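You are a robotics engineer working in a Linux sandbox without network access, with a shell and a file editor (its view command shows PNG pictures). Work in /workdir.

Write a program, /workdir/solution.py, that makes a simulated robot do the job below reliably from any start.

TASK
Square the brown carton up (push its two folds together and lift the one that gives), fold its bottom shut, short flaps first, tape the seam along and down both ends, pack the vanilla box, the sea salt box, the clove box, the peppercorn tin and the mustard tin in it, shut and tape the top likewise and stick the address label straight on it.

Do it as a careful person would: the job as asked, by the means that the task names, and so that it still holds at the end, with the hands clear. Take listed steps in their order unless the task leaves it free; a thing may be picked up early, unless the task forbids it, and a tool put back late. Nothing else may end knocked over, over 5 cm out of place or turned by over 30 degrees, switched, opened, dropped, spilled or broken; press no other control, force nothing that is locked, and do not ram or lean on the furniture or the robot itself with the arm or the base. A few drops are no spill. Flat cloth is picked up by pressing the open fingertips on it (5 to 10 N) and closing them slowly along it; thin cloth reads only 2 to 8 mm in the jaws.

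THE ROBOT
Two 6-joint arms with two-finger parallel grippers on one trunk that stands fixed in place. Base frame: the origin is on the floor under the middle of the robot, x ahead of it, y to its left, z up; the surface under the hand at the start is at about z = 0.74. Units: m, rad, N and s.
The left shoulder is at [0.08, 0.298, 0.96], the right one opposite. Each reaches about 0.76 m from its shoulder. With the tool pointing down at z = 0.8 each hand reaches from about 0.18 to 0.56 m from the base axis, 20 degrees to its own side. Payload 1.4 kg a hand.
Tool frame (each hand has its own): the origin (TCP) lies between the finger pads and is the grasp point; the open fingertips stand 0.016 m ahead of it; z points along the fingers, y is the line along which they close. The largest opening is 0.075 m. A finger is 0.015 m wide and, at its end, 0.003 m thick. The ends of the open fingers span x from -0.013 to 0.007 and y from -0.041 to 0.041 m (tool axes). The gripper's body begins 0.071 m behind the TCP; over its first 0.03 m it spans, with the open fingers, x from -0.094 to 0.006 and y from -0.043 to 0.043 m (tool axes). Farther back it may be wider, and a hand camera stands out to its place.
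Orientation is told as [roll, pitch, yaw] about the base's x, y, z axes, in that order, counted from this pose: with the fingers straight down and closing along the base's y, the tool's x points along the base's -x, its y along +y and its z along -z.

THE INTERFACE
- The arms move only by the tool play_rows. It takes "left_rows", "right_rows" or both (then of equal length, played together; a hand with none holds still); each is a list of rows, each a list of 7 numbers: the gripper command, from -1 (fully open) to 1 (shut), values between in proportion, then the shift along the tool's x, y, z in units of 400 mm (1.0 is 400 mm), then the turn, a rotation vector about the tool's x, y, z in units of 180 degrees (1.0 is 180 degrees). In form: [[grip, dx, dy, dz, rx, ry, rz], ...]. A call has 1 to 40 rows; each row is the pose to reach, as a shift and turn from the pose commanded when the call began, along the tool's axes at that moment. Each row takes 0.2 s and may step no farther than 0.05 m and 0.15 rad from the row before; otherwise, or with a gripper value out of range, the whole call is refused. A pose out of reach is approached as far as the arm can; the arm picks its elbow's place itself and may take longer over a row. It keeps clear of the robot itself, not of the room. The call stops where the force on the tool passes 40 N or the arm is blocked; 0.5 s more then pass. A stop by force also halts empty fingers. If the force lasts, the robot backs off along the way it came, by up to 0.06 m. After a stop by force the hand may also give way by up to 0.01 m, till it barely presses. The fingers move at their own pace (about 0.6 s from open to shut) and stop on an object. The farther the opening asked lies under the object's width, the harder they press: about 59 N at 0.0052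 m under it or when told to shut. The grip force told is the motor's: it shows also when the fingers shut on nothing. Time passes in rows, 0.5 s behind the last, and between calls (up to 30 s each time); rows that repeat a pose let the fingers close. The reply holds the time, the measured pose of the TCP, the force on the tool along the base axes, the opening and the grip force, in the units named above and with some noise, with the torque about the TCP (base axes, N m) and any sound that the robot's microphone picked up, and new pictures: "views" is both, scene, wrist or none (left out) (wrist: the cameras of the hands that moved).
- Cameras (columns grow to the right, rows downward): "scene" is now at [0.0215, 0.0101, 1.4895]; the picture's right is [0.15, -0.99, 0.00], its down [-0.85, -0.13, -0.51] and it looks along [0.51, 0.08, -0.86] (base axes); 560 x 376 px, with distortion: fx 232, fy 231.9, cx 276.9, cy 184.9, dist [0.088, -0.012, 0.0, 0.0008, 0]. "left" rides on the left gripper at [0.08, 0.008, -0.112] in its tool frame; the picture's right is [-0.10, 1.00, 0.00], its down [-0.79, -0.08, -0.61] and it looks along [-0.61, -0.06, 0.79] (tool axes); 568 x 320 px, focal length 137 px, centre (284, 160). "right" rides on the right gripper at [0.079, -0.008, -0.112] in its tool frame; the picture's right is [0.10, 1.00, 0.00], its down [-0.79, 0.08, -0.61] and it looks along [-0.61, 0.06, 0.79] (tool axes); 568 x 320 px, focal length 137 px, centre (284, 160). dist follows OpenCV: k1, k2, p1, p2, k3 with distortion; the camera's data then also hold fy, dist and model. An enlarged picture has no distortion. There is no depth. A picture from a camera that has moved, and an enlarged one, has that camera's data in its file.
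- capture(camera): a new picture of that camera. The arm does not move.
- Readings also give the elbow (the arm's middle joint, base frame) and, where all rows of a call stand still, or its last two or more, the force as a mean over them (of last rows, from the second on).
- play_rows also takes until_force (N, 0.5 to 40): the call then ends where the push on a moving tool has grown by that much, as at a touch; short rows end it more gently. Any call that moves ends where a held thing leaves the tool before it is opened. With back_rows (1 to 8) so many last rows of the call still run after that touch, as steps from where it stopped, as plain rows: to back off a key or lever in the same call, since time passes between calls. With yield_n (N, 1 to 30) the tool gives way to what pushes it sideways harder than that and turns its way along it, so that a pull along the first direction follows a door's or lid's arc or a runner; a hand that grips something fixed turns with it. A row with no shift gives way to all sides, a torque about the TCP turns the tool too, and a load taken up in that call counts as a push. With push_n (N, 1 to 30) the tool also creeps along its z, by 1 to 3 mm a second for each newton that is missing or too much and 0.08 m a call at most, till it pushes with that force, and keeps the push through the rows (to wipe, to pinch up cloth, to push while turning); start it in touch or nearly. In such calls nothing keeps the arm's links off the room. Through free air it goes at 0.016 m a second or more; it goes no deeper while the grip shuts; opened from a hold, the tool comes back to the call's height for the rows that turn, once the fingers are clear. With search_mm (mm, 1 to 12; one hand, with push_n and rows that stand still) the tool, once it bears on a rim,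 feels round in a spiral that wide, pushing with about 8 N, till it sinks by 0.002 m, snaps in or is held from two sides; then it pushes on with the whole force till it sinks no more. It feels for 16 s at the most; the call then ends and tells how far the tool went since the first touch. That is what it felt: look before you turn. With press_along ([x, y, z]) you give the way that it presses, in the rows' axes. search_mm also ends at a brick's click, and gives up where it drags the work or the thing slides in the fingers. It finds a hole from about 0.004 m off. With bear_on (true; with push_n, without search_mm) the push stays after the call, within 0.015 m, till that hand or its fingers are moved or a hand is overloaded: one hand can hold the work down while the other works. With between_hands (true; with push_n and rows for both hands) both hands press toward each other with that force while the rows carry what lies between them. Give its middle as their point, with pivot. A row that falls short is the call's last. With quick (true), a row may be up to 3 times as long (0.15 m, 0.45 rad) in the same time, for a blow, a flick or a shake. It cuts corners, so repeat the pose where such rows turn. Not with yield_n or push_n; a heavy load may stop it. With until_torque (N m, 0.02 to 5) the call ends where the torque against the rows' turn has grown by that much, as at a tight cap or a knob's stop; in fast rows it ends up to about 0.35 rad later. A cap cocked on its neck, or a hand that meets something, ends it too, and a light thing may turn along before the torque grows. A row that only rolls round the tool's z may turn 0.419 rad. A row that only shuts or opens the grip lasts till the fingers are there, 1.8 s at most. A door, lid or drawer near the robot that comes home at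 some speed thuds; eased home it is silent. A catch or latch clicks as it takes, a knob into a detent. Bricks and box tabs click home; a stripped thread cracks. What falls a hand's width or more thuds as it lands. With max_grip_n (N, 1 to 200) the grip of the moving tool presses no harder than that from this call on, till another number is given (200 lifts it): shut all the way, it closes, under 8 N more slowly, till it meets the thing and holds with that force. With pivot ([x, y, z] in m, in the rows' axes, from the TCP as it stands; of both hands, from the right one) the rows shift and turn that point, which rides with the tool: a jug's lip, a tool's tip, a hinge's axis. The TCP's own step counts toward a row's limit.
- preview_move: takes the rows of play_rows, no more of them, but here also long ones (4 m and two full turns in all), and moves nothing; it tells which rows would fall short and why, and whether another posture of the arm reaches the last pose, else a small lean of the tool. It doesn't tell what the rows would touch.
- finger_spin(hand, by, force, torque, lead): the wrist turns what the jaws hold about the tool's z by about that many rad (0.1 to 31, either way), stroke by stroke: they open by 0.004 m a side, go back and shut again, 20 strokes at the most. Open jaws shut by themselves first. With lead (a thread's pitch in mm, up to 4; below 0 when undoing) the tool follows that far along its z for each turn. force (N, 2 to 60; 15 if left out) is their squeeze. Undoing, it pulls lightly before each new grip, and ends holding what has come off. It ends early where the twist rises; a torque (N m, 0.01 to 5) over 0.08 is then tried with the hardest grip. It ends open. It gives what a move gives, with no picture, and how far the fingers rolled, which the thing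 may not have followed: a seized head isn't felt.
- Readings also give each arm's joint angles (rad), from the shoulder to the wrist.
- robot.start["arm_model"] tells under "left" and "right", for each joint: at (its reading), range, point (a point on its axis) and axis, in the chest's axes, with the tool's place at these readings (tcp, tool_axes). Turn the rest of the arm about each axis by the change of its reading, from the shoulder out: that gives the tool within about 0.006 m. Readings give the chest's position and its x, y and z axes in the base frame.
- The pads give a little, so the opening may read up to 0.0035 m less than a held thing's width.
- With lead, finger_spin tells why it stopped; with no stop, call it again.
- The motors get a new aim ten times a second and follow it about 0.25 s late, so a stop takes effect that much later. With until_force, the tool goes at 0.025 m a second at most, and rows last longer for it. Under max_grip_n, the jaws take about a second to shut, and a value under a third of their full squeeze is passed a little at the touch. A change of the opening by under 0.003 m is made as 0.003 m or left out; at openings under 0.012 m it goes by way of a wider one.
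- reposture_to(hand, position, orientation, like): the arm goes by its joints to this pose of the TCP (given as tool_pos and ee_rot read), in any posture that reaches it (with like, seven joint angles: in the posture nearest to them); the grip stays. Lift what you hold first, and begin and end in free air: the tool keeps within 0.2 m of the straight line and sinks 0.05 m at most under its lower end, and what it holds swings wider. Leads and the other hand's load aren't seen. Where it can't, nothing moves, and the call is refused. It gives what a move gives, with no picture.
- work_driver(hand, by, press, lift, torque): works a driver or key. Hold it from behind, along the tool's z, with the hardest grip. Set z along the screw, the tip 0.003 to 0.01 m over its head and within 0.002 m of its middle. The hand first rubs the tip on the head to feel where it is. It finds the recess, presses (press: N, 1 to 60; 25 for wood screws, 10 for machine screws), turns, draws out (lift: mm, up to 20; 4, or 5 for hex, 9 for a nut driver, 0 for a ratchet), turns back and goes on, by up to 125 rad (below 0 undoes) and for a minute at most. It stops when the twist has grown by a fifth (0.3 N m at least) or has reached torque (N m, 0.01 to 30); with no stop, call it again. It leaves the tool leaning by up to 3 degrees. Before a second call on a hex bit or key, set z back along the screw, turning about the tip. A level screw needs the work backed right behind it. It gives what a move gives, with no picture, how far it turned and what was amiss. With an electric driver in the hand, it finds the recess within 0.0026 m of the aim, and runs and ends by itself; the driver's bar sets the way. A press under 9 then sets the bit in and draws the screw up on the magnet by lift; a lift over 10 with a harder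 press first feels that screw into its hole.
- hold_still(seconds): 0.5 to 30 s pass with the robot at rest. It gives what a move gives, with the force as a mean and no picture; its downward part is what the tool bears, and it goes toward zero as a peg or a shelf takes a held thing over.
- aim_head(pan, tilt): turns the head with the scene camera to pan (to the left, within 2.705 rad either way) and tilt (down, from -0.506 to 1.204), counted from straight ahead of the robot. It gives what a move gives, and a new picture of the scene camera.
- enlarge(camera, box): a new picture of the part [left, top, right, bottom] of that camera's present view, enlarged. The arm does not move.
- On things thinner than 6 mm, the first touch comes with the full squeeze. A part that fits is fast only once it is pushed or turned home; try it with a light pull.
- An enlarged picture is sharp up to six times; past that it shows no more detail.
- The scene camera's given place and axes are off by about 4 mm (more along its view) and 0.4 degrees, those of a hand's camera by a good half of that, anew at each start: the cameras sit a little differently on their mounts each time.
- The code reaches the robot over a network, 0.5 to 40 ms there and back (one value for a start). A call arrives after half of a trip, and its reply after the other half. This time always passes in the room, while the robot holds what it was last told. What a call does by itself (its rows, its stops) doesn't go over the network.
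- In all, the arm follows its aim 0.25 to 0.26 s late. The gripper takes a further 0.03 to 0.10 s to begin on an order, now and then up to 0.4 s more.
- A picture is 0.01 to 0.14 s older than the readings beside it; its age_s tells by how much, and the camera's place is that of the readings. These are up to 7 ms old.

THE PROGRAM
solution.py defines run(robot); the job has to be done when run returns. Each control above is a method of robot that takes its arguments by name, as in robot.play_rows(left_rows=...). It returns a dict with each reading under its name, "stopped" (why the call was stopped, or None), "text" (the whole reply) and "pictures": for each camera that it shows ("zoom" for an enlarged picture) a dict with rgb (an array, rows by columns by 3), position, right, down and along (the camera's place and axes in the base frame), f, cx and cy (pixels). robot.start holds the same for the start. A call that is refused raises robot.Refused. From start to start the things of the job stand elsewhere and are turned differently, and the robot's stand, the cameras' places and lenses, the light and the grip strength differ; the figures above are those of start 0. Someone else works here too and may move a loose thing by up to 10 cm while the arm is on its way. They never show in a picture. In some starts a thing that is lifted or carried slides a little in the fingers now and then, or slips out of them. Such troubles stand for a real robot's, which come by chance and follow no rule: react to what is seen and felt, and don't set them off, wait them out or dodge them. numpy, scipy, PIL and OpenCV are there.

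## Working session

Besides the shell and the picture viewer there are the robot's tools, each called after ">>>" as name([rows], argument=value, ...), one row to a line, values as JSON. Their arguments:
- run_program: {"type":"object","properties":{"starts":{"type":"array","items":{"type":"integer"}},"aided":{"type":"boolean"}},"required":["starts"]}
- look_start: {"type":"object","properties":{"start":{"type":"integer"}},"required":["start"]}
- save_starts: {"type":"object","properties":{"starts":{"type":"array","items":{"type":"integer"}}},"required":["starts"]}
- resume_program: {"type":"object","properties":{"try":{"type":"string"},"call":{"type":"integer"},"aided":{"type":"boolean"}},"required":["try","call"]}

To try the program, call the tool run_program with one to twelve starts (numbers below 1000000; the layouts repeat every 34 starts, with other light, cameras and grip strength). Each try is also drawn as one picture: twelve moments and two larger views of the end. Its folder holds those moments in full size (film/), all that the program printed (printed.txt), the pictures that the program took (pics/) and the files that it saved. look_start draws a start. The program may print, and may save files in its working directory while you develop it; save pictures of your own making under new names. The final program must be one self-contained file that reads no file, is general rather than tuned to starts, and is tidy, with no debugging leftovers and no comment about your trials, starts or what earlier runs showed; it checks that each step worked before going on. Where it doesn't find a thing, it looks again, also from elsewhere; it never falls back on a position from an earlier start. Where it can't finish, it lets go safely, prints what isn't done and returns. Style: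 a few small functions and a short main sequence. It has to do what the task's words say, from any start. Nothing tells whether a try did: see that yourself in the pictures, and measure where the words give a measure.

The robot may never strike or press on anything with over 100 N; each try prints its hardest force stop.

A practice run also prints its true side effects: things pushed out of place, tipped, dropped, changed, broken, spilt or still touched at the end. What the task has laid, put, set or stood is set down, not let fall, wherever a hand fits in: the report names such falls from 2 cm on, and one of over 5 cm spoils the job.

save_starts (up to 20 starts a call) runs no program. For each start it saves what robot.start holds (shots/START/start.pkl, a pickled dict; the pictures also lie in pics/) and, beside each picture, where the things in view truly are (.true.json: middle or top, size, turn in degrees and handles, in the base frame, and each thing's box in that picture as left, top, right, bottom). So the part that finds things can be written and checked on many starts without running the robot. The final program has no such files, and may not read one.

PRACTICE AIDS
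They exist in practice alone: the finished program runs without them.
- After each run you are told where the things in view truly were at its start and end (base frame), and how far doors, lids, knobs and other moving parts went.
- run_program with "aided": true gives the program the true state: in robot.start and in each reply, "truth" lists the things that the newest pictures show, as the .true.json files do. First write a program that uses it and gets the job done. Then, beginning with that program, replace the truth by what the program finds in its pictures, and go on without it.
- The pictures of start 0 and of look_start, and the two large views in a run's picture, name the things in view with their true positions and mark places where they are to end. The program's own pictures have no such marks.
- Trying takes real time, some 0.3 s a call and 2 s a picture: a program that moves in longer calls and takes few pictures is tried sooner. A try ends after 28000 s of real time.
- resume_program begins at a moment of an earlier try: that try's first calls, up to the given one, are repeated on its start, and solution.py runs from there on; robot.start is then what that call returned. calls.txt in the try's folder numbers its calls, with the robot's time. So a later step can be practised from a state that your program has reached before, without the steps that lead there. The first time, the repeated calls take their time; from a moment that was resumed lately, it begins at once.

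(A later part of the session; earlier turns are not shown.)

```bash
cd /workdir && cat src/j_tape.py src/k_label.py src/l_main.py
```

```text
# ---------------------------------------------------------------- the tape

GUN_MASS, GUN_CENTRE, ROLLER = 0.5, vec(0.02, -0.005, 0.029), vec(0.1415, -0.0505, 0.029)
GUN_SPHERES = np.array([[*vec(0.035, 0.009, 0.029) + rz(a) @ (0.03 * X), 0.028] for a in range(0, 360, 60)] + [[0.1, -0.035, 0.029, 0.028]]
                       + [[0.1415, -0.0505, z, 0.013] for z in (0.013, 0.045)] + [[u, -0.0173, 0.029, 0.016] for u in (-0.14, -0.11, -0.03)])
TAPING = vec(-0.052, -0.0173, 0.025), attitude(0, 8, 180)


def carrying(lean):
    return vec(-0.07, -0.0173, 0.025), attitude(0, lean)


def hold_gun(hand, hold, point=np.zeros(3), lifted=False):
    """Let a point of the gun be the hand's tip; hold is the tool's place and axes in the gun's frame."""
    place, axes = hold
    hand.tip, hand.centre, hand.mass = (point - place) @ axes, (GUN_CENTRE - place) @ axes, GUN_MASS * lifted
    hand.load = np.column_stack([(GUN_SPHERES[:, :3] - place) @ axes, GUN_SPHERES[:, 3]])[:len(GUN_SPHERES) * lifted]


def rate_gun(bench, hold, places, lift):
    hold_gun(bench.right, hold)
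    origins = (places * vec(1, 1, 0) + TABLE * Z)[:, None] + np.outer((0, lift), Z)
    return rate(bench.right, origins, (rz(places[:, 2]) @ hold[1])[:, None], 0.06, bench.boxes(bench.gun, bench.carton, *bench.items))


def choose_gun_rest(bench):
    """Choose where the gun is laid between the grip that fetches it and the one that tapes with it."""
    places = grid(np.arange(0.3, 0.53, 0.02), np.arange(-0.58, -0.27, 0.02), range(40, 101, 10))
    centres = (places * vec(1, 1, 0) + TABLE * Z)[:, None] + GUN_SPHERES[:, :3] @ np.swapaxes(rz(places[:, 2]), 1, 2)
    room = np.min([distance(centres, box) - GUN_SPHERES[:, 3] for box in bench.label.boxes() + [site_zone(bench)]], (0, 2))
    score = rate_gun(bench, TAPING, places, 0.12) + np.minimum(rate_gun(bench, carrying(26), places, 0.07), 2)
    score += 150 * np.minimum(room - 0.025, 0) + 150 * np.minimum(bench.inside(centres[:, :7]).min(1) - 0.025, 0)
    bench.gun_rest = places[(score - 3 * np.linalg.norm((places - bench.gun_home)[:, :2], axis=1)).argmax()]


def roller(carton, y, z, tilt, along=0.0, up=0.0):
    """A waypoint for the gun's roller, from the middle of the seam, with the gun tilted back and pushing along the seam and up."""
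    F = carton.frame()[1]
    return way(carton.at(0, y, 0.054 + z), F @ rx(-tilt) @ ry(90) @ rx(180) @ TAPING[1], push=F @ vec(0, along, up))


def choose_slant(bench):
    """Choose where the carton stands for the long flaps and the tape, so that the gun gets down both of its ends."""
    places = bench.site * vec(1, 1, 0) + grid(np.arange(-0.01, 0.08, 0.015), np.arange(-0.045, 0.03, 0.015), range(59, 75, 3))
    stations = (-0.135, -0.05, 3), (-0.115, 0.02, 3), (-0.02, 0.012, 0), (0.102, 0.012, 25), (0.13, 0, 55), (0.1205, -0.05, 55), (0.15, -0.04, 30)
    hold_gun(bench.right, TAPING, ROLLER, True)
    score = np.zeros(len(places))
    for low in (0.0, 90.0):
        paths = [[roller(bench.carton.but(place=place, standing=True, low=np.full(4, low)), *station) for station in stations] for place in places]
        score += rate(bench.right, *(np.array([[point[k] for point in path] for path in paths]) for k in 'pR'), 0.022, bench.boxes(bench.gun, bench.carton, *bench.items))
    hold_gun(bench.right, TAPING)
    score += 100 * np.minimum(bench.inside(places) - 0.125, 0) - (((places - vec(0.465, 0, 65)) / vec(0.07, 0.07, 12)) ** 2).sum(1)
    bench.slant = places[score.argmax()]


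def take_gun(bench, hold, lift):
    """Grip the gun by its handle and lift it."""
    hand, gun = bench.right, bench.gun
    hold_gun(hand, hold)
    bench.approach({hand: way(gun.at(0, 0, 0.07), gun.frame()[1] @ hold[1], opening=0.06)})
    if not bench.sight(hand, gun):
        raise Failed('the tape gun is not where it was')
    bench.move({hand: [way(gun.at(0, 0, 0.04), gun.frame()[1] @ hold[1]), way(gun.at(0, 0, 0))]}, 0.08)
    if hand.lag() < 0.014:
        bench.move({hand: way(opening=SHUT, rows=5)})
    if abs(hand.width - 0.021) > 0.005:
        bench.move({hand: [way(opening=0.06, rows=3), way(gun.at(0, 0, 0.07))]}, 0.1)
        raise Failed('the hand did not get the tape gun')
    hold_gun(hand, hold, lifted=True)
    bench.held[hand] = hold
    bench.move({hand: way(gun.at(0, 0, lift))}, 0.08)


def lay_gun(bench, place, lift):
    """Lay the gun down at a place."""
    hand, gun, hold = bench.right, bench.gun, bench.held[bench.right]
    origin, R = gun.frame(place)
    hold_gun(hand, hold, lifted=True)
    bench.travel(hand, way(origin + lift * Z, R @ hold[1]), bench.boxes(gun), 0.12)
    bench.settle(hand)
    bench.move({hand: way(origin + 0.006 * Z)}, 0.08)
    hold_gun(hand, hold)
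    gun.place = place
    del bench.held[hand]
    bench.move({hand: [way(origin, rows=3), way(opening=0.06, rows=4), way(origin + 0.08 * Z)]}, 0.1)


def carry_gun(bench, gun, place):
    """Move the gun to another place on the table, and see that it lies there."""
    for _ in range(3):
        if (np.abs(wrap(gun.place - place)) < vec(0.015, 0.015, 8)).all():
            return
        hold = carrying(max(range(10, 51, 8), key=lambda lean: rate_gun(bench, carrying(lean), np.array([gun.place, place]), 0.07).min() - lean / 60))
        take_gun(bench, hold, 0.07)
        lay_gun(bench, place, 0.07)
        if not bench.sight(bench.right, gun):
            raise Failed('the tape gun does not lie where it was put')


def hold_flaps(bench, x, y, lean, opening, force):
    """Press on the long flaps with the left hand."""
    hand, carton = bench.left, bench.carton
    hand.tip = vec(0, 0, 0.016)
    above, down = suited(hand, [way(carton.at(x, y, z), attitude(-91, lean)) for z in (0.12 if x == 0 else 0.08, 0.056)], opening, fixtures(bench), (-10, 0, 10), (-5, 0, 5, 10))
    bench.approach({hand: dict(above, opening=opening)})
    bench.move({hand: [dict(down, push=-0.6 * force * Z * (x == 0)), way(push=-force * Z)]}, 0.05)
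    if hand.pose()[0][2] > down['p'][2] + 0.012:
        raise Failed('the long flaps do not stay down')


def lift_off(bench, hand):
    bench.move({hand: [way(hand.pose()[0], push=np.zeros(3)), way(hand.pose()[0] + 0.04 * Z)]}, 0.06)


def start_strip(bench, gun):
    """Press the tape's end to the far end wall, and roll it up that wall and along half of the seam."""
    hand, at = bench.right, lambda *station: roller(bench.carton, *station)
    if hand not in bench.held:
        carry_gun(bench, gun, bench.gun_rest)
        take_gun(bench, TAPING, 0.12)
    hold_gun(hand, TAPING, ROLLER, True)
    bench.travel(hand, at(-0.14, 0.03, 3), bench.boxes(gun), 0.12)
    bench.settle(hand)
    bench.move({hand: [at(-0.135, -0.05, 3), at(-0.1205, -0.05, 3), at(-0.1205, -0.05, 3, 8.5), way(rows=3)]}, 0.04)
    bench.heard = ''
    bench.move({hand: [at(-0.1205, -0.006, 3, 8.5), at(-0.1205, 0, 3, 2), at(-0.115, 0.02, 3), at(-0.095, 0.02, 0),
                       at(-0.095, 0.012, 0, 0, -7), at(-0.02, 0.012, 0, 0, -7)]}, 0.04)
    if 'rip' not in bench.sounds():
        bench.move({hand: at(-0.02, 0.05, 0)}, 0.05)
        raise Failed('the tape did not stick')


def finish_strip(bench):
    """Roll the tape along the rest of the seam and down the near end wall, and cut it by tilting the gun."""
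    (left, right), at = bench.hands, lambda *station: roller(bench.carton, *station)
    bench.move({right: [at(0.05, 0.012, 5, 0, -7), at(0.102, 0.012, 25, 0, -7), at(0.105, 0.012, 25), at(0.128, 0.012, 45), at(0.132, -0.012, 55)]}, 0.04)
    bench.move({right: [at(0.1205, -0.012, 55), at(0.1205, -0.012, 55, -8)], left: [way(), way(push=bench.carton.frame()[1] @ vec(0, 6, -14))]}, 0.03)
    bench.heard = ''
    bench.move({right: at(0.1205, -0.05, 55, -8)}, 0.04)
    for tilt in (45, 38, 30, 22, 14):
        if 'snap' not in bench.sounds():
            bench.move({right: at(0.1205, -0.05, tilt, -8)}, 0.03)
    bench.move({right: [way(push=np.zeros(3)), at(0.15, -0.04, 30)], left: way(push=-10 * Z)}, 0.04)
    bench.move({right: [at(0.15, 0.05, 20), at(-0.1, 0.08, 10)]}, 0.1)
    if 'snap' not in bench.sounds():
        raise Failed('the tape was not cut')


def tape_seam(bench):
    """Tape the seam between the long flaps, and down both ends."""
    left, right = bench.hands
    insist(bench, carry_gun, bench.gun, bench.gun_rest)
    carton = steer(bench, bench.slant)
    hold_flaps(bench, 0, 0.06, 45, 0.05, 12)
    carton.high[:] = 90
    insist(bench, start_strip, bench.gun, keep=True)
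    bench.move({left: [way(push=np.zeros(3)), way(carton.at(0, 0.08, 0.084))]}, 0.05)
    hold_flaps(bench, 0.053, 0.03, 68, 0.02, 14)
    finish_strip(bench)
    lay_gun(bench, bench.gun_rest, 0.12)
    lift_off(bench, left)
    bench.park()
    if bench.see_carton(flaps=15).high[[FAR, NEAR]].min() < 75:
        raise Failed('the tape does not hold the flaps down')
    carton.high[:] = 90


# ---------------------------------------------------------------- the label

PINCH, SHEET = vec(-0.003, 0, 0.016), block(vec(-0.003, 0, 0.061), np.eye(3), (0.076, 0.0004, 0.114))


def take_label(bench, label):
    """Pinch the end of the label that stands out of the feeder, and peel it off."""
    hand = bench.right
    hand.tip = PINCH
    path = lambda: [way(label.at(x, 0, 0.0748 + z), label.frame()[1] @ attitude(0, 45, -90))
                    for x, z in ((-0.085, 0.005), (-0.046, 0), (-0.076, 0.01), (-0.106, 0.11))]
    axes = label.frame()[1].T @ suited(hand, path(), 0.04, bench.boxes(), (-8, 0, 8), (0,))[0]['R']
    bench.approach({hand: way(path()[0]['p'], label.frame()[1] @ axes, opening=0.04)})
    if not bench.sight(hand, label):
        raise Failed('the label is not where it was')
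    _, at, off, up = (way(point['p'], label.frame()[1] @ axes) for point in path())
    bench.move({hand: at}, 0.05)
    bench.settle(hand)
    bench.move({hand: [way(opening=0.02, rows=3), way(opening=SHUT, rows=5)]})
    bench.move({hand: [off, up]}, 0.05)


def on_flap(carton, y, z):
    """A point over the middle line of the label's place on the near top flap."""
    return carton.at(-0.027, y, 0.0535 + z)


def labelling(bench, carton):
    """The best way for the right hand to roll the label down from its far end on: a score and waypoints."""
    bench.right.tip, angles, leans = PINCH, vec(60, 40, 30, 20, 10, 0) * DEG, vec(65, 60, 55, 50)
    places = np.array([on_flap(carton, 0.094 * np.cos(a) - 0.057, 0.005 + 0.094 * np.sin(a)) for a in angles])
    axes = np.repeat(carton.frame()[1] @ attitude(-90, leans, -90)[:, None], len(places), 1)
    score = rate(bench.right, np.broadcast_to(places, axes.shape[:-1]), axes, 0.02, fixtures(bench)) - (65 - leans) / 20
    return score.max(), [way(p, R) for p, R in zip(places, axes[score.argmax()])]


def choose_labelling_place(bench):
    """Choose where the carton stands to be labelled, if possible where it is."""
    places = bench.carton.place + grid(vec(-0.04, -0.02, 0), vec(-0.06, -0.04, -0.02, 0), vec(0, 7, 14, 21))
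    room = np.min([distance(places * vec(1, 1, 0) + 0.8 * Z, box) for box in fixtures(bench)[1:]], 0)
    score = np.array([min(labelling(bench, bench.carton.but(place=place))[0], 2.4) for place in places])
    score += 100 * np.minimum(room - 0.16, 0) + 100 * np.minimum(bench.inside(places) - 0.11, 0) - np.abs(places - bench.carton.place) @ vec(8, 8, 0.02)
    return places[score.argmax()]


def stick_label(bench, label):
    """Lay the label on the near top flap, along the seam, and wipe it on."""
    (left, right), carton = bench.hands, bench.carton
    take_label(bench, label)
    F, arc = carton.frame()[1], labelling(bench, carton)[1]
    right.load = np.array([[-0.003 + x, 0, z, 0.02] for x in (-0.025, 0.025) for z in (0.046, 0.096)])
    bench.approach({right: arc[0]})
    bench.move({right: arc[1:]}, 0.04)
    right.load, left.tip = np.zeros((0, 4)), vec(0, 0, 0.016)
    wipe = [way(on_flap(carton, y, z), attitude(-103, 56)) for y, z in ((-0.04, 0.04), (-0.04, 0.003), (0.05, 0.003))]
    above, down, end = suited(left, wipe, 0.02, fixtures(bench), range(-10, 21, 5), range(-10, 11, 5))
    bench.approach({left: dict(above, opening=0.02)})
    bench.move({left: [down, way(push=-9 * Z, rows=3)]}, 0.05)
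    free = arc[-1]['p'] + 0.01 * arc[-1]['R'][:, 1] * np.sign(arc[-1]['R'][2, 1])
    bench.move({right: [way(free, opening=0.02, rows=4), way(free + 0.04 * F @ Y), way(free + F @ vec(-0.09, 0.05, 0.04))]}, 0.05)
    bench.park(right)
    bench.move({left: end}, 0.04)
    lift_off(bench, left)
    bench.park()


# ---------------------------------------------------------------- the job

def let_go(bench, keep=False):
    """Stop pushing and set down what is held; if keep, the left hand and the gun stay as they are."""
    for hand, held in list(bench.held.items()):
        if hand.width < 0.008:
            hand.load, hand.mass = np.zeros((0, 4)), 0.0
            del bench.held[hand]
        elif isinstance(held, Grip):
            boxes = bench.boxes(held.thing)
            points = held.setting(*free_spots(bench, hand, held.thing, [site_zone(bench)]), boxes, hand.base)[1]
            bench.approach({hand: points[0]}, boxes)
            lay(bench, held, points, held.width + 0.02, points[:1])
        elif not keep:
            lay_gun(bench, bench.gun_rest if held is TAPING else bench.gun.place, 0.08)
    hands = [hand for hand in bench.hands[keep:] if hand not in bench.held]
    if hands:
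        bench.move({hand: way(hand.pose()[0], push=np.zeros(3)) for hand in hands})
        bench.park(*hands)


def insist(bench, step, *details, keep=False):
    """Do a step; where it goes wrong, let go, look for the thing that it is about, and try again."""
    for tries_left in (3, 2, 1, 0):
        try:
            return step(bench, *details)
        except Failed as trouble:
            if not tries_left:
                raise
            print('Trying again:', trouble)
            let_go(bench, keep)
            if details and isinstance(details[0], Thing) and bench.right not in bench.held:
                bench.seek(details[:1], 1 if details[0] in bench.items else -1)


def prepare(bench):
    insist(bench, survey)
    insist(bench, calibrate, np.random.default_rng(0))
    choose_site(bench)
    choose_slant(bench)
    choose_gun_rest(bench)
    make_room(bench, squaring_zone(bench))


def square_carton(bench):
    insist(bench, square_up, itertools.cycle((14, 18, 22)))
    insist(bench, roll_over, True)


def shut_bottom(bench):
    insist(bench, fold_short_flaps, 150, 60)
    insist(bench, fold_long_flaps, itertools.chain([fold_together], itertools.repeat(fold_in_turn)))


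def pack_goods(bench):
    insist(bench, steer, bench.site)
    insist(bench, roll_over, False)
    insist(bench, roll_over, True)
    insist(bench, spread_short_flaps)
    for thing in bench.items:
        insist(bench, pack, thing)


def shut_top(bench):
    insist(bench, fold_short_flaps, 132, 30)
    insist(bench, fold_long_flaps, itertools.repeat(fold_in_turn))


def put_gun_back(bench):
    insist(bench, carry_gun, bench.gun, bench.gun_home)


def label_carton(bench):
    insist(bench, steer, choose_labelling_place(bench))
    insist(bench, stick_label, bench.label)


STEPS = [('looking over the table', prepare), ('squaring the carton', square_carton), ('shutting its bottom', shut_bottom),
         ('taping its bottom', tape_seam), ('packing it', pack_goods), ('shutting its top', shut_top), ('taping its top', tape_seam),
         ('putting the tape gun back', put_gun_back), ('sticking the label on', label_carton)]


def run(robot):
    bench, steps = Bench(robot), list(STEPS)
    try:
        while steps:
            steps[0][1](bench)
            steps.pop(0)
    except (Failed, robot.Refused) as trouble:
        print('Stopped: %s. Not done: %s.' % (trouble, ', '.join(name for name, _ in steps)))
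    try:
        let_go(bench)
    except (Failed, robot.Refused) as trouble:
        print('The hands are not clear: %s.' % trouble)
```

```bash
cd /workdir && cat src/z_dev.py vis.py dry.py mk.sh
```

```text
# ---------------------------------------------------------------- dev only
import pickle, os, sys, json, time, glob, traceback
np.set_printoptions(precision=3, suppress=True, linewidth=250)
V = vec
SIDES = ('front', 'left', 'back', 'right')
class Spy:
    def __init__(s, robot):
        s._r = robot; s.start = robot.start; s.Refused = robot.Refused; s.n = 0; s.truth = {}; s.fresh = set(); s.t = 0; s.eat(robot.start)
    def eat(s, r):
        if r.get('truth') is not None:
            s.truth.update({t['name']: t for t in r['truth']}); s.fresh = {t['name'] for t in r['truth']}
        if 'clock' in r: s.t = r['clock']; s.last = r
    def __getattr__(s, name):
        f = getattr(s._r, name)
        def g(**kw):
            r = f(**kw); s.n += 1; s.eat(r); text = r.get('text', '')
            open('replies.txt', 'a').write('#%d %s %s\n' % (s.n, name, text[:1800].replace('\n', ' | ')))
            if r.get('stopped'): log('STOP', r['stopped'][:150], loud=True)
            for l in text.split('\n'):
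                if 'out of reach' in l: log('REACH', l[:120], loud=True)
                if l.startswith('heard'): log(l[:100], loud=('rip' not in l and 'snap' not in l))
            return r
        return g
DEV = dict(b=None, depth=0, cpu=time.process_time())
def log(*a, loud=False):
    s = DEV['b'].robot; line = '#%d %.0fs ' % (s.n, s.t) + ' '.join(str(x) for x in a)
    open('log.txt', 'a').write(' ' * DEV['depth'] + line + '\n')
    if loud: _print(line)
_print = print
def print(*a): log(*a, loud=True)
def true_carton(spy):
    g = lambda n: spy.truth.get(n) if n in spy.fresh else None
    c = lambda n: g('brown carton ' + n)
    lw = next((f(c(n)['now']) for n, f in (('left wall', float), ('right wall', float), ('back wall', lambda a: 180 - a)) if c(n)), 90.)
    low, high = ([c('%s %s flap' % (s, e))['now'] if c('%s %s flap' % (s, e)) else np.nan for s in SIDES] for e in ('bottom', 'top'))
    P = carton_panels(np.zeros(3), np.eye(3), 180 - lw, np.nan_to_num(low), np.nan_to_num(high)); A, B = [], []
    for i, s in enumerate(SIDES):
        for k, t in enumerate((c(s + ' wall') if i else g('brown carton'), c(s + ' bottom flap'), c(s + ' top flap'))):
            if t: A.append(P[3*i + k][:3]); B.append(t['centre'])
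    if len(A) < 3: return None
    A, B = np.array(A), np.array(B); R = Rotation.align_vectors(B - B.mean(0), A - A.mean(0))[0].as_matrix()
    return B.mean(0) - R @ A.mean(0), R, lw, np.array(low), np.array(high)
def tr(b):
    c = true_carton(b.robot)
    if c is None: return ''
    f = lambda a: ','.join('?' if np.isnan(x) else '%.0f' % x for x in a); k = np.abs(c[1][2]).argmax()
    return 'TRUE%s y%.1f up%s%s tilt%.0f sh%.1f bot %s top %s' % (c[0], wrap(np.degrees(np.arctan2(-c[1][0, 0], c[1][1, 0])) - 30, 180) + 30, '+-'[int(c[1][2, k] < 0)], 'xyz'[k], np.degrees(np.arccos(min(1, abs(c[1][2, k])))), 180 - c[2], f(c[3]), f(c[4]))
def true_place(b, thing):
    T = b.robot.truth
    if thing is b.carton:
        c = true_carton(b.robot)
        return None if c is None else V(*c[0][:2], np.degrees(np.arctan2(-c[1][0, 0], c[1][1, 0])))
    t = T.get({'tape gun': 'red tape gun', 'leaflet': 'none'}.get(thing.name, thing.name))
    return t and V(*t['centre'][:2], t.get('yaw', 0) + 90 * (thing is b.label))
def err(b, thing):
    t = true_place(b, thing)
    if t is None or thing.place is None: return '%s %s' % (thing.name[:4], thing.place)
    d = thing.place - t
    return '%s(%.0f,%.0f,%.0f)' % (thing.name[:4], 1e3 * d[0], 1e3 * d[1], 0 if getattr(thing, 'round', 0) else wrap(d[2], 180))
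def pack_view(v):
    d = dict(vars(v)); d['rgb'] = cv2.imencode('.png', np.clip(d['rgb'] * 200 + .5, 0, 255).astype('u1'))[1]; d['free'] = cv2.imencode('.png', d['free'].astype('u1'))[1]; return d
def unpack_view(d):
    v = object.__new__(View); vars(v).update(d); v.rgb = cv2.imdecode(d['rgb'], -1).astype('f4') / 200; v.free = cv2.imdecode(d['free'], -1).astype('f4'); return v
def freeze(b):
    things = (b.leaflet, b.gun, b.label, *b.items)
    held = {h.side: ('grip', g.thing.name, g.side, g.axes, g.place) if isinstance(g, Grip) else ('taping',) if g is TAPING else ('gun', g) for h, g in b.held.items()}
    own = {k: v for k, v in vars(b).items() if k not in ('robot', 'left', 'right', 'hands', 'carton', 'items', 'gun', 'label', 'leaflet', 'eyes', 'scene', 'packed', 'held')}
    return pickle.dumps(dict(hands=[vars(h) for h in b.hands], carton={k: v for k, v in vars(b.carton).items() if not callable(v)}, places=[t.place for t in things],
        packed=[t.name for t in b.packed], own=own, held=held, truth=b.robot.truth, fresh=b.robot.fresh, n=b.robot.n))
def thaw(robot, folder, call, cls=None):
    s = pickle.loads([x for x in records(folder, 'states') if x[0] == call][-1][2]) if not isinstance(call, bytes) else pickle.loads(call)
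    fixed = next(records(folder, 'fixed')); b = object.__new__(cls or Bench); vars(b).update(s['own'])
    b.robot = robot; robot.n, robot.truth, robot.fresh = s['n'], s['truth'], s['fresh']
    b.left, b.right = b.hands = object.__new__(Hand), object.__new__(Hand)
    for h, d in zip(b.hands, s['hands']): vars(h).update(d)
    b.carton, b.items, b.gun, b.label, b.leaflet = Carton(), items(), tape_gun(), label_on_feeder(), leaflet(); vars(b.carton).update(s['carton'])
    for t, p in zip((b.leaflet, b.gun, b.label, *b.items), s['places']): t.place = p
    by = {t.name: t for t in b.items}; b.packed = [by[n] for n in s['packed']]; b.held = {}
    for side, g in s['held'].items():
        h = getattr(b, side)
        if g[0] == 'grip': x = b.held[h] = Grip(h, by[g[1]], g[2], 0); x.axes, x.place = g[3:]
        else: b.held[h] = TAPING if g[0] == 'taping' else g[1]
    b.eyes = {k: unpack_view(v) for k, v in fixed['eyes'].items()}; b.scene = unpack_view(fixed['scene']); return b
def keep(name, x): pickle.dump(x, open(name + '.pkl', 'ab'))
def records(folder, name):
    f = open(folder + '/' + name + '.pkl', 'rb')
    while f.peek(1): yield pickle.load(f)
def keep_fixed(b): keep('fixed', dict(eyes={k: pack_view(v) for k, v in b.eyes.items()}, scene=pack_view(b.scene)))
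def brief(x): return x.name if isinstance(x, Thing) else x.side if isinstance(x, Hand) else x.thing.name + '/' + x.hand.side if isinstance(x, Grip) else str(x) if isinstance(x, (int, float, bool)) or isinstance(x, np.ndarray) and x.size == 3 else '.'
def hands_text(b): return ' '.join('%s%s e%s w%.0f' % (h.side[0].upper(), h.pose()[0], ((h.pose()[0] - h.pose(h.goal)[0]) * 1e3).round().astype(int), h.width * 1e3) for h in b.hands)
def trace(name):
    f = globals()[name]
    def g(b, *a, **k):
        keep('states', (b.robot.n, name, freeze(b))); log(name, *[brief(x) for x in a]); DEV['depth'] += 1
        try: return f(b, *a, **k)
        except Failed as e: log('FAILED', name, e); raise
        finally: log('end', name, tr(b)); DEV['depth'] -= 1
    g.__name__ = name; globals()[name] = g
TRACED = '''survey calibrate make_room shift pick lay pack slide lay_out square_up roll_over spin steer fold_short_flaps spread_short_flaps fold_together fold_in_turn
fold_long_flaps take_gun lay_gun carry_gun hold_flaps start_strip finish_strip tape_seam take_label stick_label let_go prepare square_carton shut_bottom pack_goods shut_top put_gun_back label_carton'''.split()
for _n in TRACED:
    if _n in globals(): trace(_n)
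STEPS[:] = [(n, globals()[f.__name__]) for n, f in STEPS]
def spy_on(cls, name, after):
    f = getattr(cls, name)
    def g(b, *a, **k):
        r = f(b, *a, **k); after(b, r, *a, **k); return r
    setattr(cls, name, g)
def _measured(b, r, view, *a):
    c, met = r[:2]; log('carton', c.place, 'sh%.1f' % c.shear, 'high', c.high.round(), 'met%.2f' % met, err(b, b.carton) if 0 else '', tr(b))
    keep('cartons', (b.robot.n, pack_view(view), {k: v for k, v in vars(b.carton).items() if not callable(v)}, a, true_carton(b.robot)))
def _view(kind): return lambda b, r, *a, **k: keep('views', (b.robot.n, kind, pack_view(r), freeze(b)))
def _fit(t, r, view, image, guess): DEV['fit'] = r
def _played(b, r, frames):
    open('moves.txt', 'a').write('#%d %.0fs %d rows %s %s %s\n' % (b.robot.n, b.robot.t, len(frames), hands_text(b), ' '.join('F%s' % np.round(b.robot.last[h.side + '_wrist_force']).astype(int) for h in b.hands), tr(b)))
if 'DRY' not in globals():
    spy_on(Bench, 'measure_carton', _measured); spy_on(Bench, 'zoom', _view('zoom')); spy_on(Bench, 'glance', _view('glance')); spy_on(Thing, 'fit', _fit); spy_on(Bench, 'play', _played)
    spy_on(Bench, 'sight', lambda b, r, h, t: log('sight', r, err(b, t), 'met%.2f' % DEV['fit'][1]))
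    spy_on(Bench, 'seek', lambda b, r, things, side: log('seek', *[err(b, t) for t in things]))
    _calibrate = calibrate
    def calibrate(b, *a):
        keep_fixed(b); _calibrate(b, *a); log('calibrated', *[err(b, t) for t in b.things(b.leaflet)], *[(h.offset / DEG).round(1) for h in b.hands], loud=LOUD > 1)
    _in_fingers = in_fingers
    def in_fingers(b, grip):
        g = _in_fingers(b, grip); t = b.robot.truth.get(grip.thing.name)
        mid = lambda g: (lambda p, R: p + R[:, 2] * g.thing.size[2] / 2)(*g.frame(*g.hand.pose()))
        log('in_fingers', g is not grip, 'moved', (mid(g) - mid(grip)) * 1e3, 'true', t and (t['centre'] - mid(grip)) * 1e3); return g
LOUD, RESUME, UNTIL = 1, None, None
_run = run
def run(robot):
    spy = Spy(robot)
    try:
        if RESUME:
            folder, call, then = RESUME(robot); b = DEV['b'] = thaw(spy, glob.glob('/workdir/runs/' + folder + '*')[0], call); keep_fixed(b); then(b); return
        init = Bench.__init__
        def hook(b, r): DEV['b'] = b; b.robot = r; init(b, r)
        Bench.__init__ = hook
        if UNTIL: STEPS[:] = UNTIL(STEPS)
        _run(spy)
    except Exception:
        _print(traceback.format_exc()[-900:])
    finally:
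        keep('states', (spy.n, 'end', freeze(DEV['b']))); log('END cpu %.0f' % (time.process_time() - DEV['cpu']), tr(DEV['b']), loud=True)
import pickle,glob,os,sys,time
os.environ['OMP_NUM_THREADS']='1'
DRY=True
for f in sorted(glob.glob('/workdir/src/[a-l]_*.py'))+['/workdir/src/z_dev.py']: exec(compile(open(f).read(),f,'exec'))
print=_print
from PIL import Image
class Null:
    n=0;t=0;truth={};fresh=set()
def folder(run,start): return '/workdir/runs/%03d_start%d'%(run,start)
def data():
    for d in sorted(glob.glob('/workdir/runs/050*')):
        st,log=pickle.load(open(d+'/data.pkl','rb')); yield int(d[-2:]),st,log,{t['name']:t for l in log[:-1] for t in l[1]['truth']}
def pic(l): return list(l[1]['pictures'].values())[0]
def draw(view,solids,k=1,im=None,col=(0,255,255)):
    if im is None: im=cv2.resize((np.clip(view.rgb,0,1)**.8*255).astype('u1'),None,fx=k,fy=k,interpolation=cv2.INTER_CUBIC)
    for a,b in (view.project(edges(solids))*k if len(solids) else []):
        if np.isfinite([a,b]).all(): cv2.line(im,tuple((a*16-8).astype(int).tolist()),tuple((b*16-8).astype(int).tolist()),col,1,cv2.LINE_8,4)
    return im
def sheet(ims,cols,name='/workdir/pics/a.png'):
    h,w=max(i.shape[0] for i in ims),max(i.shape[1] for i in ims); ims=[np.pad(i,((0,h-i.shape[0]),(0,w-i.shape[1]),(0,0))) for i in ims]; ims+=[0*ims[0]]*(-len(ims)%cols)
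    Image.fromarray(np.vstack([np.hstack(ims[i:i+cols]) for i in range(0,len(ims),cols)])).save(name)
from vis import *
import vis, collections; _print=vis._print
G=vars(vis); LAY=pickle.load(open('layouts.pkl','rb')); STACK=[]; FRAMES=[]
class Dry(Bench):
    def play(b, frames):
        if not frames: return
        Q={h:np.array([f[h][2] if h in f else h.goal for f in frames]) for h in b.hands}; name='/'.join(STACK[-1:]); b.robot.t+=.2*len(frames)+.5; b.robot.n+=1
        free=sys._getframe(2).f_code.co_name=='travel'; S={}
        for h in b.hands:
            op=frames[-1][h][4] if h in frames[-1] else h.opening; op=max(op,h.width if h in b.held else 0); S[h]=arm_spheres(h,Q[h],op)
            if h not in frames[0]: continue
            note=lambda k,v:b.worst.__setitem__((name,h.side[0],k),min(v,b.worst.get((name,h.side[0],k),9)))
            note('trunk',gaps(h,Q[h],op,TRUNK).min()-.002)
            mine=b.held.get(h); 
            for t in b.things(*b.packed):
                if t is b.gun and (name in('take_gun','lay_gun') and h is b.right or b.right in b.held and not isinstance(b.held[b.right],Grip)): continue
                if isinstance(mine,Grip) and mine.thing is t or name in('pick','lay') and t is DEV.get('thing'): continue
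                if t is b.carton and not free and name not in('pick','lay','take_gun','lay_gun','take_label'): continue
                note(t.name[:5]+'*'*free,gaps(h,Q[h],op,t.boxes()).min()-(.008 if free else .004))
            note('joint',np.minimum(np.array([f[h][0] for f in frames])-LOW,HIGH-np.array([f[h][0] for f in frames])).min()/10-.0006)
            note('table',gaps(h,Q[h],op,b.boxes()[:1]).min()+.004)
        (c1,r1),(c2,r2)=S.values(); k=(name,'b','arms'); b.worst[k]=min(b.worst.get(k,9),(np.linalg.norm(c1[::2,:,None]-c2[::2,None],axis=-1)-r1[:,None]-r2).min()-.04)
        FRAMES.append((name,{h.side:Q[h] for h in b.hands},freeze(b)))
        for h in frames[0]:
            h.command,h.heading,h.goal,h.push,h.opening=frames[-1][h]; h.q=h.goal; h.width=h.opening
            if h.opening==0:
                if h in b.held: h.width=b.held[h].width if isinstance(b.held[h],Grip) else .021
                elif name=='pick': h.width=DEV['grip'].width
                elif name=='take_gun': h.width=.021
        b.heard+='heard: rip snap\n'
    def settle(b,*hands): b.robot.t+=.9
    def wait(b,s): b.robot.t+=s
    def sight(b,h,t): return True
    def seek(b,*a): pass
    def see_carton(b,*a,**k): return b.carton
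def watch(name):
    f=G[name]
    def g(b,*a,**k):
        STACK.append(name); t=time.time()
        if name in('pick','lay'): DEV['grip']=a[0]; DEV['thing']=a[0].thing
        if name in('shift','slide','spin'): b.count[name]+=1
        try: return f(b,*a,**k)
        finally: STACK.pop(); b.cpu[name]+=time.time()-t
    g.__name__=name; G[name]=g
def _say(*a):
    e=sys.exc_info()[1]; tb=traceback.extract_tb(e.__traceback__) if e else []
    _print('   ',*a,[('%s:%d'%(f.name,f.lineno)) for f in tb if f.name not in('g','insist')][-4:])
    if os.environ.get('ONCE'): raise SystemExit
G['print']=_say
G['keep']=lambda *a:None; G['log']=lambda *a,loud=False: loud and _print('   ',STACK,*a); G['in_fingers']=lambda b,g:g; G['survey']=lambda b:b.park(wide=True)
def _cal(b,c): b.gun_home=b.gun.place
G['calibrate']=_cal
for n in TRACED:
    if n in G: watch(n)
STEPS[:]=[(n,G[f.__name__]) for n,f in STEPS]
def make(i):
    r=Null(); r.start=pickle.load(open('shots/%d/start.pkl'%i,'rb')); b=DEV['b']=Dry(r); d=LAY[i]; b.low,b.high,b.carton.place=d['low'],d['high'],d['carton']
    for t,p in zip((b.leaflet,b.gun,b.label,*b.items),d['places']): t.place=p
    b.worst={}; b.count=collections.Counter(); b.cpu=collections.Counter(); FRAMES.clear(); return b
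def go(i,steps=None):
    b=make(i); t=time.time()
    try:
        for n,f in STEPS[:steps]: f(b)
        end='ok'
    except Failed as e: end='FAILED %s: %s'%(n,e)
    print(i,end,'t%.0f cpu%.0f'%(b.robot.t,time.time()-t),'site',b.site[:2],b.slant,b.gun_rest,*['%s%d'%x for x in b.count.items()],'|',*['%s:%s:%s%.0f'%(*k,v*1e3) for k,v in b.worst.items() if v<-.0005],flush=True); return b
if __name__=='__main__':
    for i in (sys.argv[2:] or sorted(LAY)): go(int(i),int(sys.argv[1]))
#!/bin/bash
# ./mk.sh            final file
# ./mk.sh dev 'code' with dev wrapper and extra code
cd /workdir/src; cat [a-l]_*.py > ../solution.py
if [ "$1" = dev ]; then cat z_dev.py >> ../solution.py; echo "$2" >> ../solution.py; fi
python -c "import ast;ast.parse(open('/workdir/solution.py').read())"
```

```bash
cd /workdir && cat old/dev_old/x_sq.py; grep -n "square_up" -A3 runs/055_start54/log.txt | head -50
```

```text
def T(b, n): return b.robot.truth[n]
def wall(b):
    for n, x in b.robot.truth.items():
        if n.endswith('left wall') or n.endswith('right wall'): return x['now']
def shift_item(b, h, name, to, yaw=0, pitch=-10):
    R = rz(yaw) @ ry(pitch) @ DOWN; h.tip = np.zeros(3)
    for k in range(3):
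        p = T(b, name)['centre'][:2]
        b.move({h: way(V(*p, .86), R, opening=OPEN)}); b.settle(h)
        b.move({h: [way(V(*p, .764)), way(opening=SHUT, rows=4)]}, .1)
        if h.width > .02: break
        b.move({h: way(V(*p, .86), R, opening=OPEN)}); cap(b, 'w', h.side)
    b.move({h: [way(V(*p, .85)), way(V(*to, .85)), way(V(*to, .765)), way(opening=OPEN, rows=4), way(V(*to, .88))]}, .15)
def square(b, x=.441, y=-.007, rl=33, w=.009):
    L, R = b.left, b.right
    RL = rx(-rl) @ ry(-15) @ DOWN; RR = rx(38) @ ry(-15) @ DOWN
    yl = y + .105; yr = y - .255
    L.tip = V(.004, -.003, .016); R.tip = V(.004, .003 + w/2, .016)
    b.move({L: way((x + .005, yl + .012, .86), RL, opening=0), R: way((x + .005, yr - .012, .86), RR, opening=w)})
    b.move({L: way((x + .005, yl + .012, .765)), R: way((x + .005, yr - .012, .77))}, .1); b.settle(L, R); show(b)
    b.move({L: way((x + .005, yl + .012, .742), push=(0, 0, -1)), R: way((x + .005, yr - .012, .747), push=(0, 0, -1))}, .05); show(b)
    zl = L.pose()[0][2]; zr = R.pose()[0][2]
    snap(b, 'a0', V(x, y - .05, .8))
    b.move({L: way((x, yl, zl), push=(0, -3, -1.5)), R: way((x, yr, zr), push=(0, 3, -1.5))}, .03); show(b); print(tr(b))
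    for F, z in ((8, .0), (8, .015), (11, .015), (14, .015), (17, .015), (22, .02)):
        s = z/.36
        b.move({L: way(push=(0, -F, F*s - 1)), R: way((x, yr, zr + z), push=(0, F, -F*s + .5))}, .03); print(F, z, tr(b))
        if wall(b) > 4: break
    else: raise Failed('no')
    show(b)
    b.sq = (x, y, zr, zl)
    arc(b, [(11, F), (13, F), (15, F), (17, F - 2), (20, 7), (24, 5)])
    arc(b, [(t, 4) for t in range(28, 61, 4)])
    arc(b, [(t, 3) for t in range(62, 91, 4)])
def corner(b, th):
    x, y, zr, zl = b.sq
    return V(x, y - .105 - .15*np.cos(th*DEG), zr - .005 + .15*np.sin(th*DEG))
def arc(b, ths):
    L, R = b.hands; x, y, zr, zl = b.sq; rs, ls = [], []
    for th, F in ths:
        f = corner(b, th); d = unit(V(x, y + .105, zl) - f)
        rs.append(way(f, push=F*d)); ls.append(way(push=-F*d*Y - 2*Z))
    b.move({R: rs, L: ls}); show(b, hs='R'); print(tr(b))
20: #49 107s square_up .
21-  #52 113s carton [ 0.401  0.101 17.189] sh176.9 high [ 0. -0. -0.  0.] met0.85  TRUE[0.413 0.101 0.819] y17.3 up+y tilt0 sh178.0 bot 0,0,0,? top 0,-0,?,?
22-  #52 113s lay_out
23-   #53 113s carton [ 0.401  0.101 17.225] sh177.2 high [ 0. -0. -0.  0.] met0.86  TRUE[0.413 0.101 0.819] y17.3 up+y tilt0 sh178.0 bot 0,0,0,? top 0,-0,?,?
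--
25:  #62 133s FAILED square_up the folds did not give
26:  #62 133s end square_up TRUE[0.413 0.103 0.819] y17.2 up+y tilt0 sh175.9 bot 0,0,0,? top 0,-0,0,?
27- #62 133s Trying again: the folds did not give
28- #62 133s let_go False
29-  #65 140s end let_go TRUE[0.413 0.103 0.819] y17.0 up+y tilt0 sh178.0 bot 0,0,0,? top 0,-0,?,?
30: #65 140s square_up .
31-  #66 140s carton [ 0.401  0.103 17.07 ] sh176.9 high [ 0. -0. -0.  0.] met0.86  TRUE[0.413 0.103 0.819] y17.0 up+y tilt0 sh178.0 bot 0,0,0,? top 0,-0,?,?
32-  #66 140s lay_out
33-   #67 140s carton [ 0.401  0.102 17.12 ] sh177.2 high [ 0. -0. -0.  0.] met0.86  TRUE[0.413 0.103 0.819] y17.0 up+y tilt0 sh178.0 bot 0,0,0,? top 0,-0,?,?
--
35:  #76 160s FAILED square_up the folds did not give
36:  #76 160s end square_up TRUE[0.414 0.103 0.819] y17.1 up+y tilt0 sh175.9 bot 0,0,0,? top 0,-0,0,?
37- #76 160s Trying again: the folds did not give
38- #76 160s let_go False
39-  #79 167s end let_go TRUE[0.413 0.103 0.819] y16.6 up+y tilt0 sh178.0 bot 0,0,0,? top 0,-0,?,?
40: #79 167s square_up .
41-  #80 167s carton [ 0.401  0.102 16.594] sh176.9 high [ 0. -0. -0.  0.] met0.86  TRUE[0.413 0.103 0.819] y16.6 up+y tilt0 sh178.0 bot 0,0,0,? top 0,-0,?,?
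42-  #80 167s lay_out
43-   #81 167s carton [ 0.401  0.102 16.632] sh177.2 high [ 0. -0. -0.  0.] met0.86  TRUE[0.413 0.103 0.819] y16.6 up+y tilt0 sh178.0 bot 0,0,0,? top 0,-0,?,?
--
46:  #86 177s FAILED square_up stopped in row 3 (left hand): the force on the tool passed its limit at 40 N (the readings are from after the stop); the commanded pose is now the measured one
47:  #86 177s end square_up TRUE[0.413 0.103 0.819] y16.7 up+y tilt0 sh178.0 bot 0,0,0,? top 0,-0,0,?
48- #86 177s Trying again: stopped in row 3 (left hand): the force on the tool passed its limit at 40 N (the readings are from after the stop); the commanded pose is now the measured one
49- #86 177s let_go False
50-  #89 184s end let_go TRUE[0.413 0.103 0.819] y16.6 up+y tilt0 sh178.0 bot 0,0,0,? top 0,-0,?,?
51: #89 184s square_up .
52-  #90 184s carton [ 0.401  0.102 16.59 ] sh176.9 high [ 0. -0. -0.  0.] met0.86  TRUE[0.413 0.103 0.819] y16.6 up+y tilt0 sh178.0 bot 0,0,0,? top 0,-0,?,?
53-  #90 184s lay_out
54-   #91 184s carton [ 0.401  0.102 16.628] sh177.1 high [ 0. -0. -0.  0.] met0.86  TRUE[0.413 0.103 0.819] y16.6 up+y tilt0 sh178.0 bot 0,0,0,? top 0,-0,?,?
--
56:  #100 203s FAILED square_up the folds did not give
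57:  #100 203s end square_up TRUE[0.413 0.104 0.819] y16.7 up+y tilt0 sh176.8 bot 0,0,0,? top 0,-0,0,?
58- #100 203s FAILED square_carton the folds did not give
59- #100 203s end square_carton TRUE[0.413 0.104 0.819] y16.7 up+y tilt0 sh176.8 bot 0,0,0,? top 0,-0,0,?
60-#100 203s Stopped: the folds did not give. Not done: squaring the carton, shutting its bottom, taping its bottom, packing it, shutting its top, taping its top, putting the tape gun back, sticking the label on.
```

```bash
cd /workdir && ls runs | head -40; cat runs/055_start41/log.txt | cut -c1-230 | grep -v "^ *#[0-9]* [0-9]*s \(sight\|pick\|lay\|end pick\|end lay\)" | sed -n 1,200p | tail -75
```

```text
002_start1
004_start5
005_start5
006_start5
007_start0
008_start5
009_start0
010_start0
011_start0
012_start0
013_start0
014_start0
015_start30
016_start30
017_start30
018_start30
019_start30
020_start30
021_start30
022_start30
023_start30
024_start30
025_start30
026_start30
027_start30
028_start30
029_start30
030_start30
031_start30
032_start30
033_start30
034_start30
035_start30
036_start30
037_start30
038_start30
039_start30
040_start30
041_start30
042_start30
    #97 190s end slide TRUE[ 0.362 -0.028  0.819] y16.6 up+y tilt0 sh178.0 bot 0,0,0,? top -0,0,0,?
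   #100 195s carton [ 0.36  -0.028 16.869] sh177.4 high [ 0.  0. -0.  0.] met0.96  TRUE[ 0.362 -0.028  0.819] y16.7 up+y tilt0 sh178.0 bot 0,0,0,? top ?,?,0,?
   #100 195s slide .
    #110 210s end slide TRUE[ 0.367 -0.022  0.819] y10.8 up+y tilt0 sh178.0 bot 0,0,0,? top 0,0,0,?
   #113 216s carton [ 0.364 -0.023 11.253] sh177.4 high [ 0.  0. -0.  0.] met0.96  TRUE[ 0.367 -0.022  0.819] y10.9 up+y tilt0 sh178.0 bot 0,0,0,? top ?,?,0,?
  #122 235s FAILED square_up the folds did not give
  #122 235s end square_up TRUE[ 0.365 -0.019  0.819] y10.2 up+y tilt0 sh177.5 bot 0,0,0,? top 0,0,0,?
 #122 235s Trying again: the folds did not give
 #122 235s let_go False
  #125 242s end let_go TRUE[ 0.365 -0.018  0.819] y10.4 up+y tilt0 sh178.0 bot 0,0,0,? top ?,?,0,?
 #125 242s square_up .
  #126 242s carton [ 0.362 -0.019 10.712] sh177.3 high [ 0.  0. -0.  0.] met0.96  TRUE[ 0.365 -0.018  0.819] y10.4 up+y tilt0 sh178.0 bot 0,0,0,? top ?,?,0,?
   #127 242s carton [ 0.362 -0.019 10.727] sh177.5 high [ 0.  0. -0.  0.] met0.96  TRUE[ 0.365 -0.018  0.819] y10.4 up+y tilt0 sh178.0 bot 0,0,0,? top ?,?,0,?
  #136 262s FAILED square_up the folds did not give
  #136 262s end square_up TRUE[ 0.364 -0.014  0.819] y9.8 up+y tilt0 sh176.7 bot 0,0,0,? top 0,0,0,?
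 #136 262s Trying again: the folds did not give
 #136 262s let_go False
  #139 269s end let_go TRUE[ 0.362 -0.014  0.819] y10.6 up+y tilt0 sh176.6 bot 0,0,0,? top ?,?,0,?
 #139 269s square_up .
  #140 269s carton [ 0.36  -0.014 10.875] sh175.9 high [ 0.  0. -0.  0.] met0.95  TRUE[ 0.362 -0.014  0.819] y10.6 up+y tilt0 sh176.6 bot 0,0,0,? top ?,?,0,?
   #141 269s carton [ 0.36  -0.014 10.909] sh176.4 high [ 0.  0. -0.  0.] met0.95  TRUE[ 0.362 -0.014  0.819] y10.6 up+y tilt0 sh176.6 bot 0,0,0,? top ?,?,0,?
  #158 337s carton [ 0.361 -0.011 11.164] sh86.9 high [ 0.  1. -0.  0.] met0.90  TRUE[ 0.364 -0.01   0.819] y10.7 up+y tilt0 sh87.5 bot ?,0,0,0 top ?,0,?,0
  #158 337s end square_up TRUE[ 0.364 -0.01   0.819] y10.7 up+y tilt0 sh87.5 bot ?,0,0,0 top ?,0,?,0
 #158 337s roll_over True
  #159 337s carton [ 0.361 -0.011 11.166] sh87.0 high [0. 1. 0. 0.] met0.91  TRUE[ 0.364 -0.01   0.819] y10.7 up+y tilt0 sh87.5 bot ?,0,0,0 top ?,0,?,0
  #168 362s carton [0.425 0.002 0.767] sh90.1 high [ 0.  1. -0.  0.] met0.95  TRUE[0.429 0.003 0.819] y0.2 up+y tilt0 sh90.7 bot ?,0,0,0 top ?,0,?,0
  #177 392s carton [ 0.406 -0.016 13.039] sh75.9 high [-1. -0. -0.  1.] met0.93  TRUE[0.405 0.021 0.866] y12.6 up-z tilt0 sh104.3 bot 1,0,0,0 top ?,0,?,0
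  #177 392s end roll_over TRUE[0.405 0.021 0.866] y12.6 up-z tilt0 sh104.3 bot 1,0,0,0 top ?,0,?,0
 #177 392s end square_carton TRUE[0.405 0.021 0.866] y12.6 up-z tilt0 sh104.3 bot 1,0,0,0 top ?,0,?,0
#177 392s shut_bottom
 #177 392s fold_short_flaps 150 60
  #177 392s steer [0.425 0.    0.   ]
   #178 392s carton [ 0.406 -0.016 13.218] sh75.8 high [-0. -0. -0.  1.] met0.94  TRUE[0.405 0.021 0.866] y12.6 up-z tilt0 sh104.3 bot 1,0,0,0 top ?,0,?,0
   #178 392s spin [ 0.425  0.    -1.983] .
    #184 404s end spin TRUE[ 0.429 -0.001  0.866] y-3.0 up-z tilt0 sh88.1 bot 1,0,?,0 top ?,0,?,0
   #187 410s carton [ 0.427 -0.019 10.409] sh79.3 high [-0. -7. -0.  5.] met0.48  TRUE[ 0.429 -0.001  0.866] y-3.0 up-z tilt0 sh88.1 bot 1,0,0,0 top ?,0,?,0
   #187 410s spin [ 0.425  0.    -1.561] .
    #193 422s end spin TRUE[ 0.427 -0.01   0.866] y-12.5 up-z tilt0 sh80.1 bot 1,0,?,0 top ?,0,?,0
   #196 428s carton [ 0.436 -0.019  7.661] sh81.1 high [-0. -8.  3.  9.] met0.46  TRUE[ 0.427 -0.01   0.866] y-12.5 up-z tilt0 sh80.1 bot 1,0,0,0 top ?,0,?,0
   #196 428s spin [ 0.425  0.    -1.149] .
    #202 440s end spin TRUE[ 0.414 -0.009  0.866] y-18.9 up-z tilt0 sh80.3 bot 1,0,?,0 top ?,0,?,0
   #205 446s carton [ 0.435 -0.013 -2.55 ] sh84.0 high [-0. -2.  4. 10.] met0.58  TRUE[ 0.414 -0.009  0.866] y-18.9 up-z tilt0 sh80.3 bot 1,0,0,0 top ?,0,?,0
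   #205 446s end steer TRUE[ 0.414 -0.009  0.866] y-18.9 up-z tilt0 sh80.3 bot 1,0,0,0 top ?,0,?,0
  #215 525s end fold_short_flaps TRUE[ 0.428 -0.004  0.866] y-19.4 up-z tilt0 sh88.5 bot -9,91,-8,91 top ?,?,?,1
 #215 525s fold_long_flaps .
  #215 525s steer [ 0.49   0.015 65.   ]
   #218 531s carton [  0.426  -0.    -18.673] sh91.2 high [ -5.  82. -10.  81.] met0.86  TRUE[ 0.428 -0.004  0.866] y-19.4 up-z tilt0 sh88.5 bot -9,91,-8,91 top ?,-1,?,1
   #218 531s spin [ 0.48   0.013 52.   ] .
    #224 545s end spin TRUE[0.483 0.02  0.866] y54.8 up-z tilt0 sh92.6 bot -9,91,?,91 top ?,-1,?,1
   #227 551s carton [ 0.484  0.017 55.361] sh87.3 high [-7. 89. -8. 81.] met0.88  TRUE[0.483 0.02  0.866] y54.8 up-z tilt0 sh92.6 bot -9,91,-8,91 top 1,-1,?,?
   #227 551s spin [ 0.49   0.015 65.   ] .
    #233 563s end spin TRUE[0.487 0.016 0.866] y64.7 up-z tilt0 sh92.3 bot -7,91,-4,91 top -0,?,5,?
   #236 569s carton [ 0.488  0.014 65.147] sh87.6 high [-5. 89. -7. 81.] met0.90  TRUE[0.487 0.016 0.866] y64.7 up-z tilt0 sh92.3 bot -7,91,-4,? top -0,-1,?,?
   #236 569s end steer TRUE[0.487 0.016 0.866] y64.7 up-z tilt0 sh92.3 bot -7,91,-4,? top -0,-1,?,?
  #236 569s fold_together .
   #250 585s end fold_together TRUE[0.486 0.015 0.866] y65.4 up-z tilt0 sh92.6 bot 90,91,88,91 top 4,?,?,?
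  #253 619s end fold_long_flaps TRUE[0.487 0.017 0.866] y65.4 up-z tilt0 sh92.6 bot 53,91,53,91 top 2,?,?,?
 #253 619s end shut_bottom TRUE[0.487 0.017 0.866] y65.4 up-z tilt0 sh92.6 bot 53,91,53,91 top 2,?,?,?
#253 619s tape_seam
 #253 619s carry_gun tape gun [ 0.5  -0.52 40.  ]
  #253 619s take_gun . 0.07
   #260 629s end take_gun TRUE[0.487 0.017 0.866] y65.4 up-z tilt0 sh92.6 bot 53,91,53,91 top ?,?,?,?
  #265 636s end carry_gun TRUE[0.487 0.017 0.866] y65.4 up-z tilt0 sh92.6 bot 53,91,53,91 top ?,?,?,?
 #265 636s steer [ 0.49   0.015 65.   ]
  #268 643s carton [ 0.488  0.014 65.73 ] sh87.3 high [54. 90. 56. 81.] met0.90  TRUE[0.487 0.017 0.866] y65.4 up-z tilt0 sh92.6 bot 53,91,53,? top 2,-1,?,?
  #268 643s end steer TRUE[0.487 0.017 0.866] y65.4 up-z tilt0 sh92.6 bot 53,91,53,? top 2,-1,?,?
 #268 643s hold_flaps 0 0.06 45 0.05 12
  #271 650s FAILED hold_flaps the long flaps do not stay down
  #271 650s end hold_flaps TRUE[0.483 0.007 0.866] y65.3 up-z tilt0 sh92.6 bot 55,91,58,91 top ?,-1,?,?
 #271 650s FAILED tape_seam the long flaps do not stay down
 #271 650s end tape_seam TRUE[0.483 0.007 0.866] y65.3 up-z tilt0 sh92.6 bot 55,91,58,91 top ?,-1,?,?
#271 650s Stopped: the long flaps do not stay down. Not done: taping its bottom, packing it, shutting its top, taping its top, putting the tape gun back, sticking the label on.
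#271 650s let_go
 #273 654s end let_go TRUE[0.482 0.026 0.866] y61.6 up-z tilt0 sh92.5 bot 53,91,50,? top 1,-1,?,?
#273 654s END cpu 41 TRUE[0.482 0.026 0.866] y61.6 up-z tilt0 sh92.5 bot 53,91,50,? top 1,-1,?,?
```

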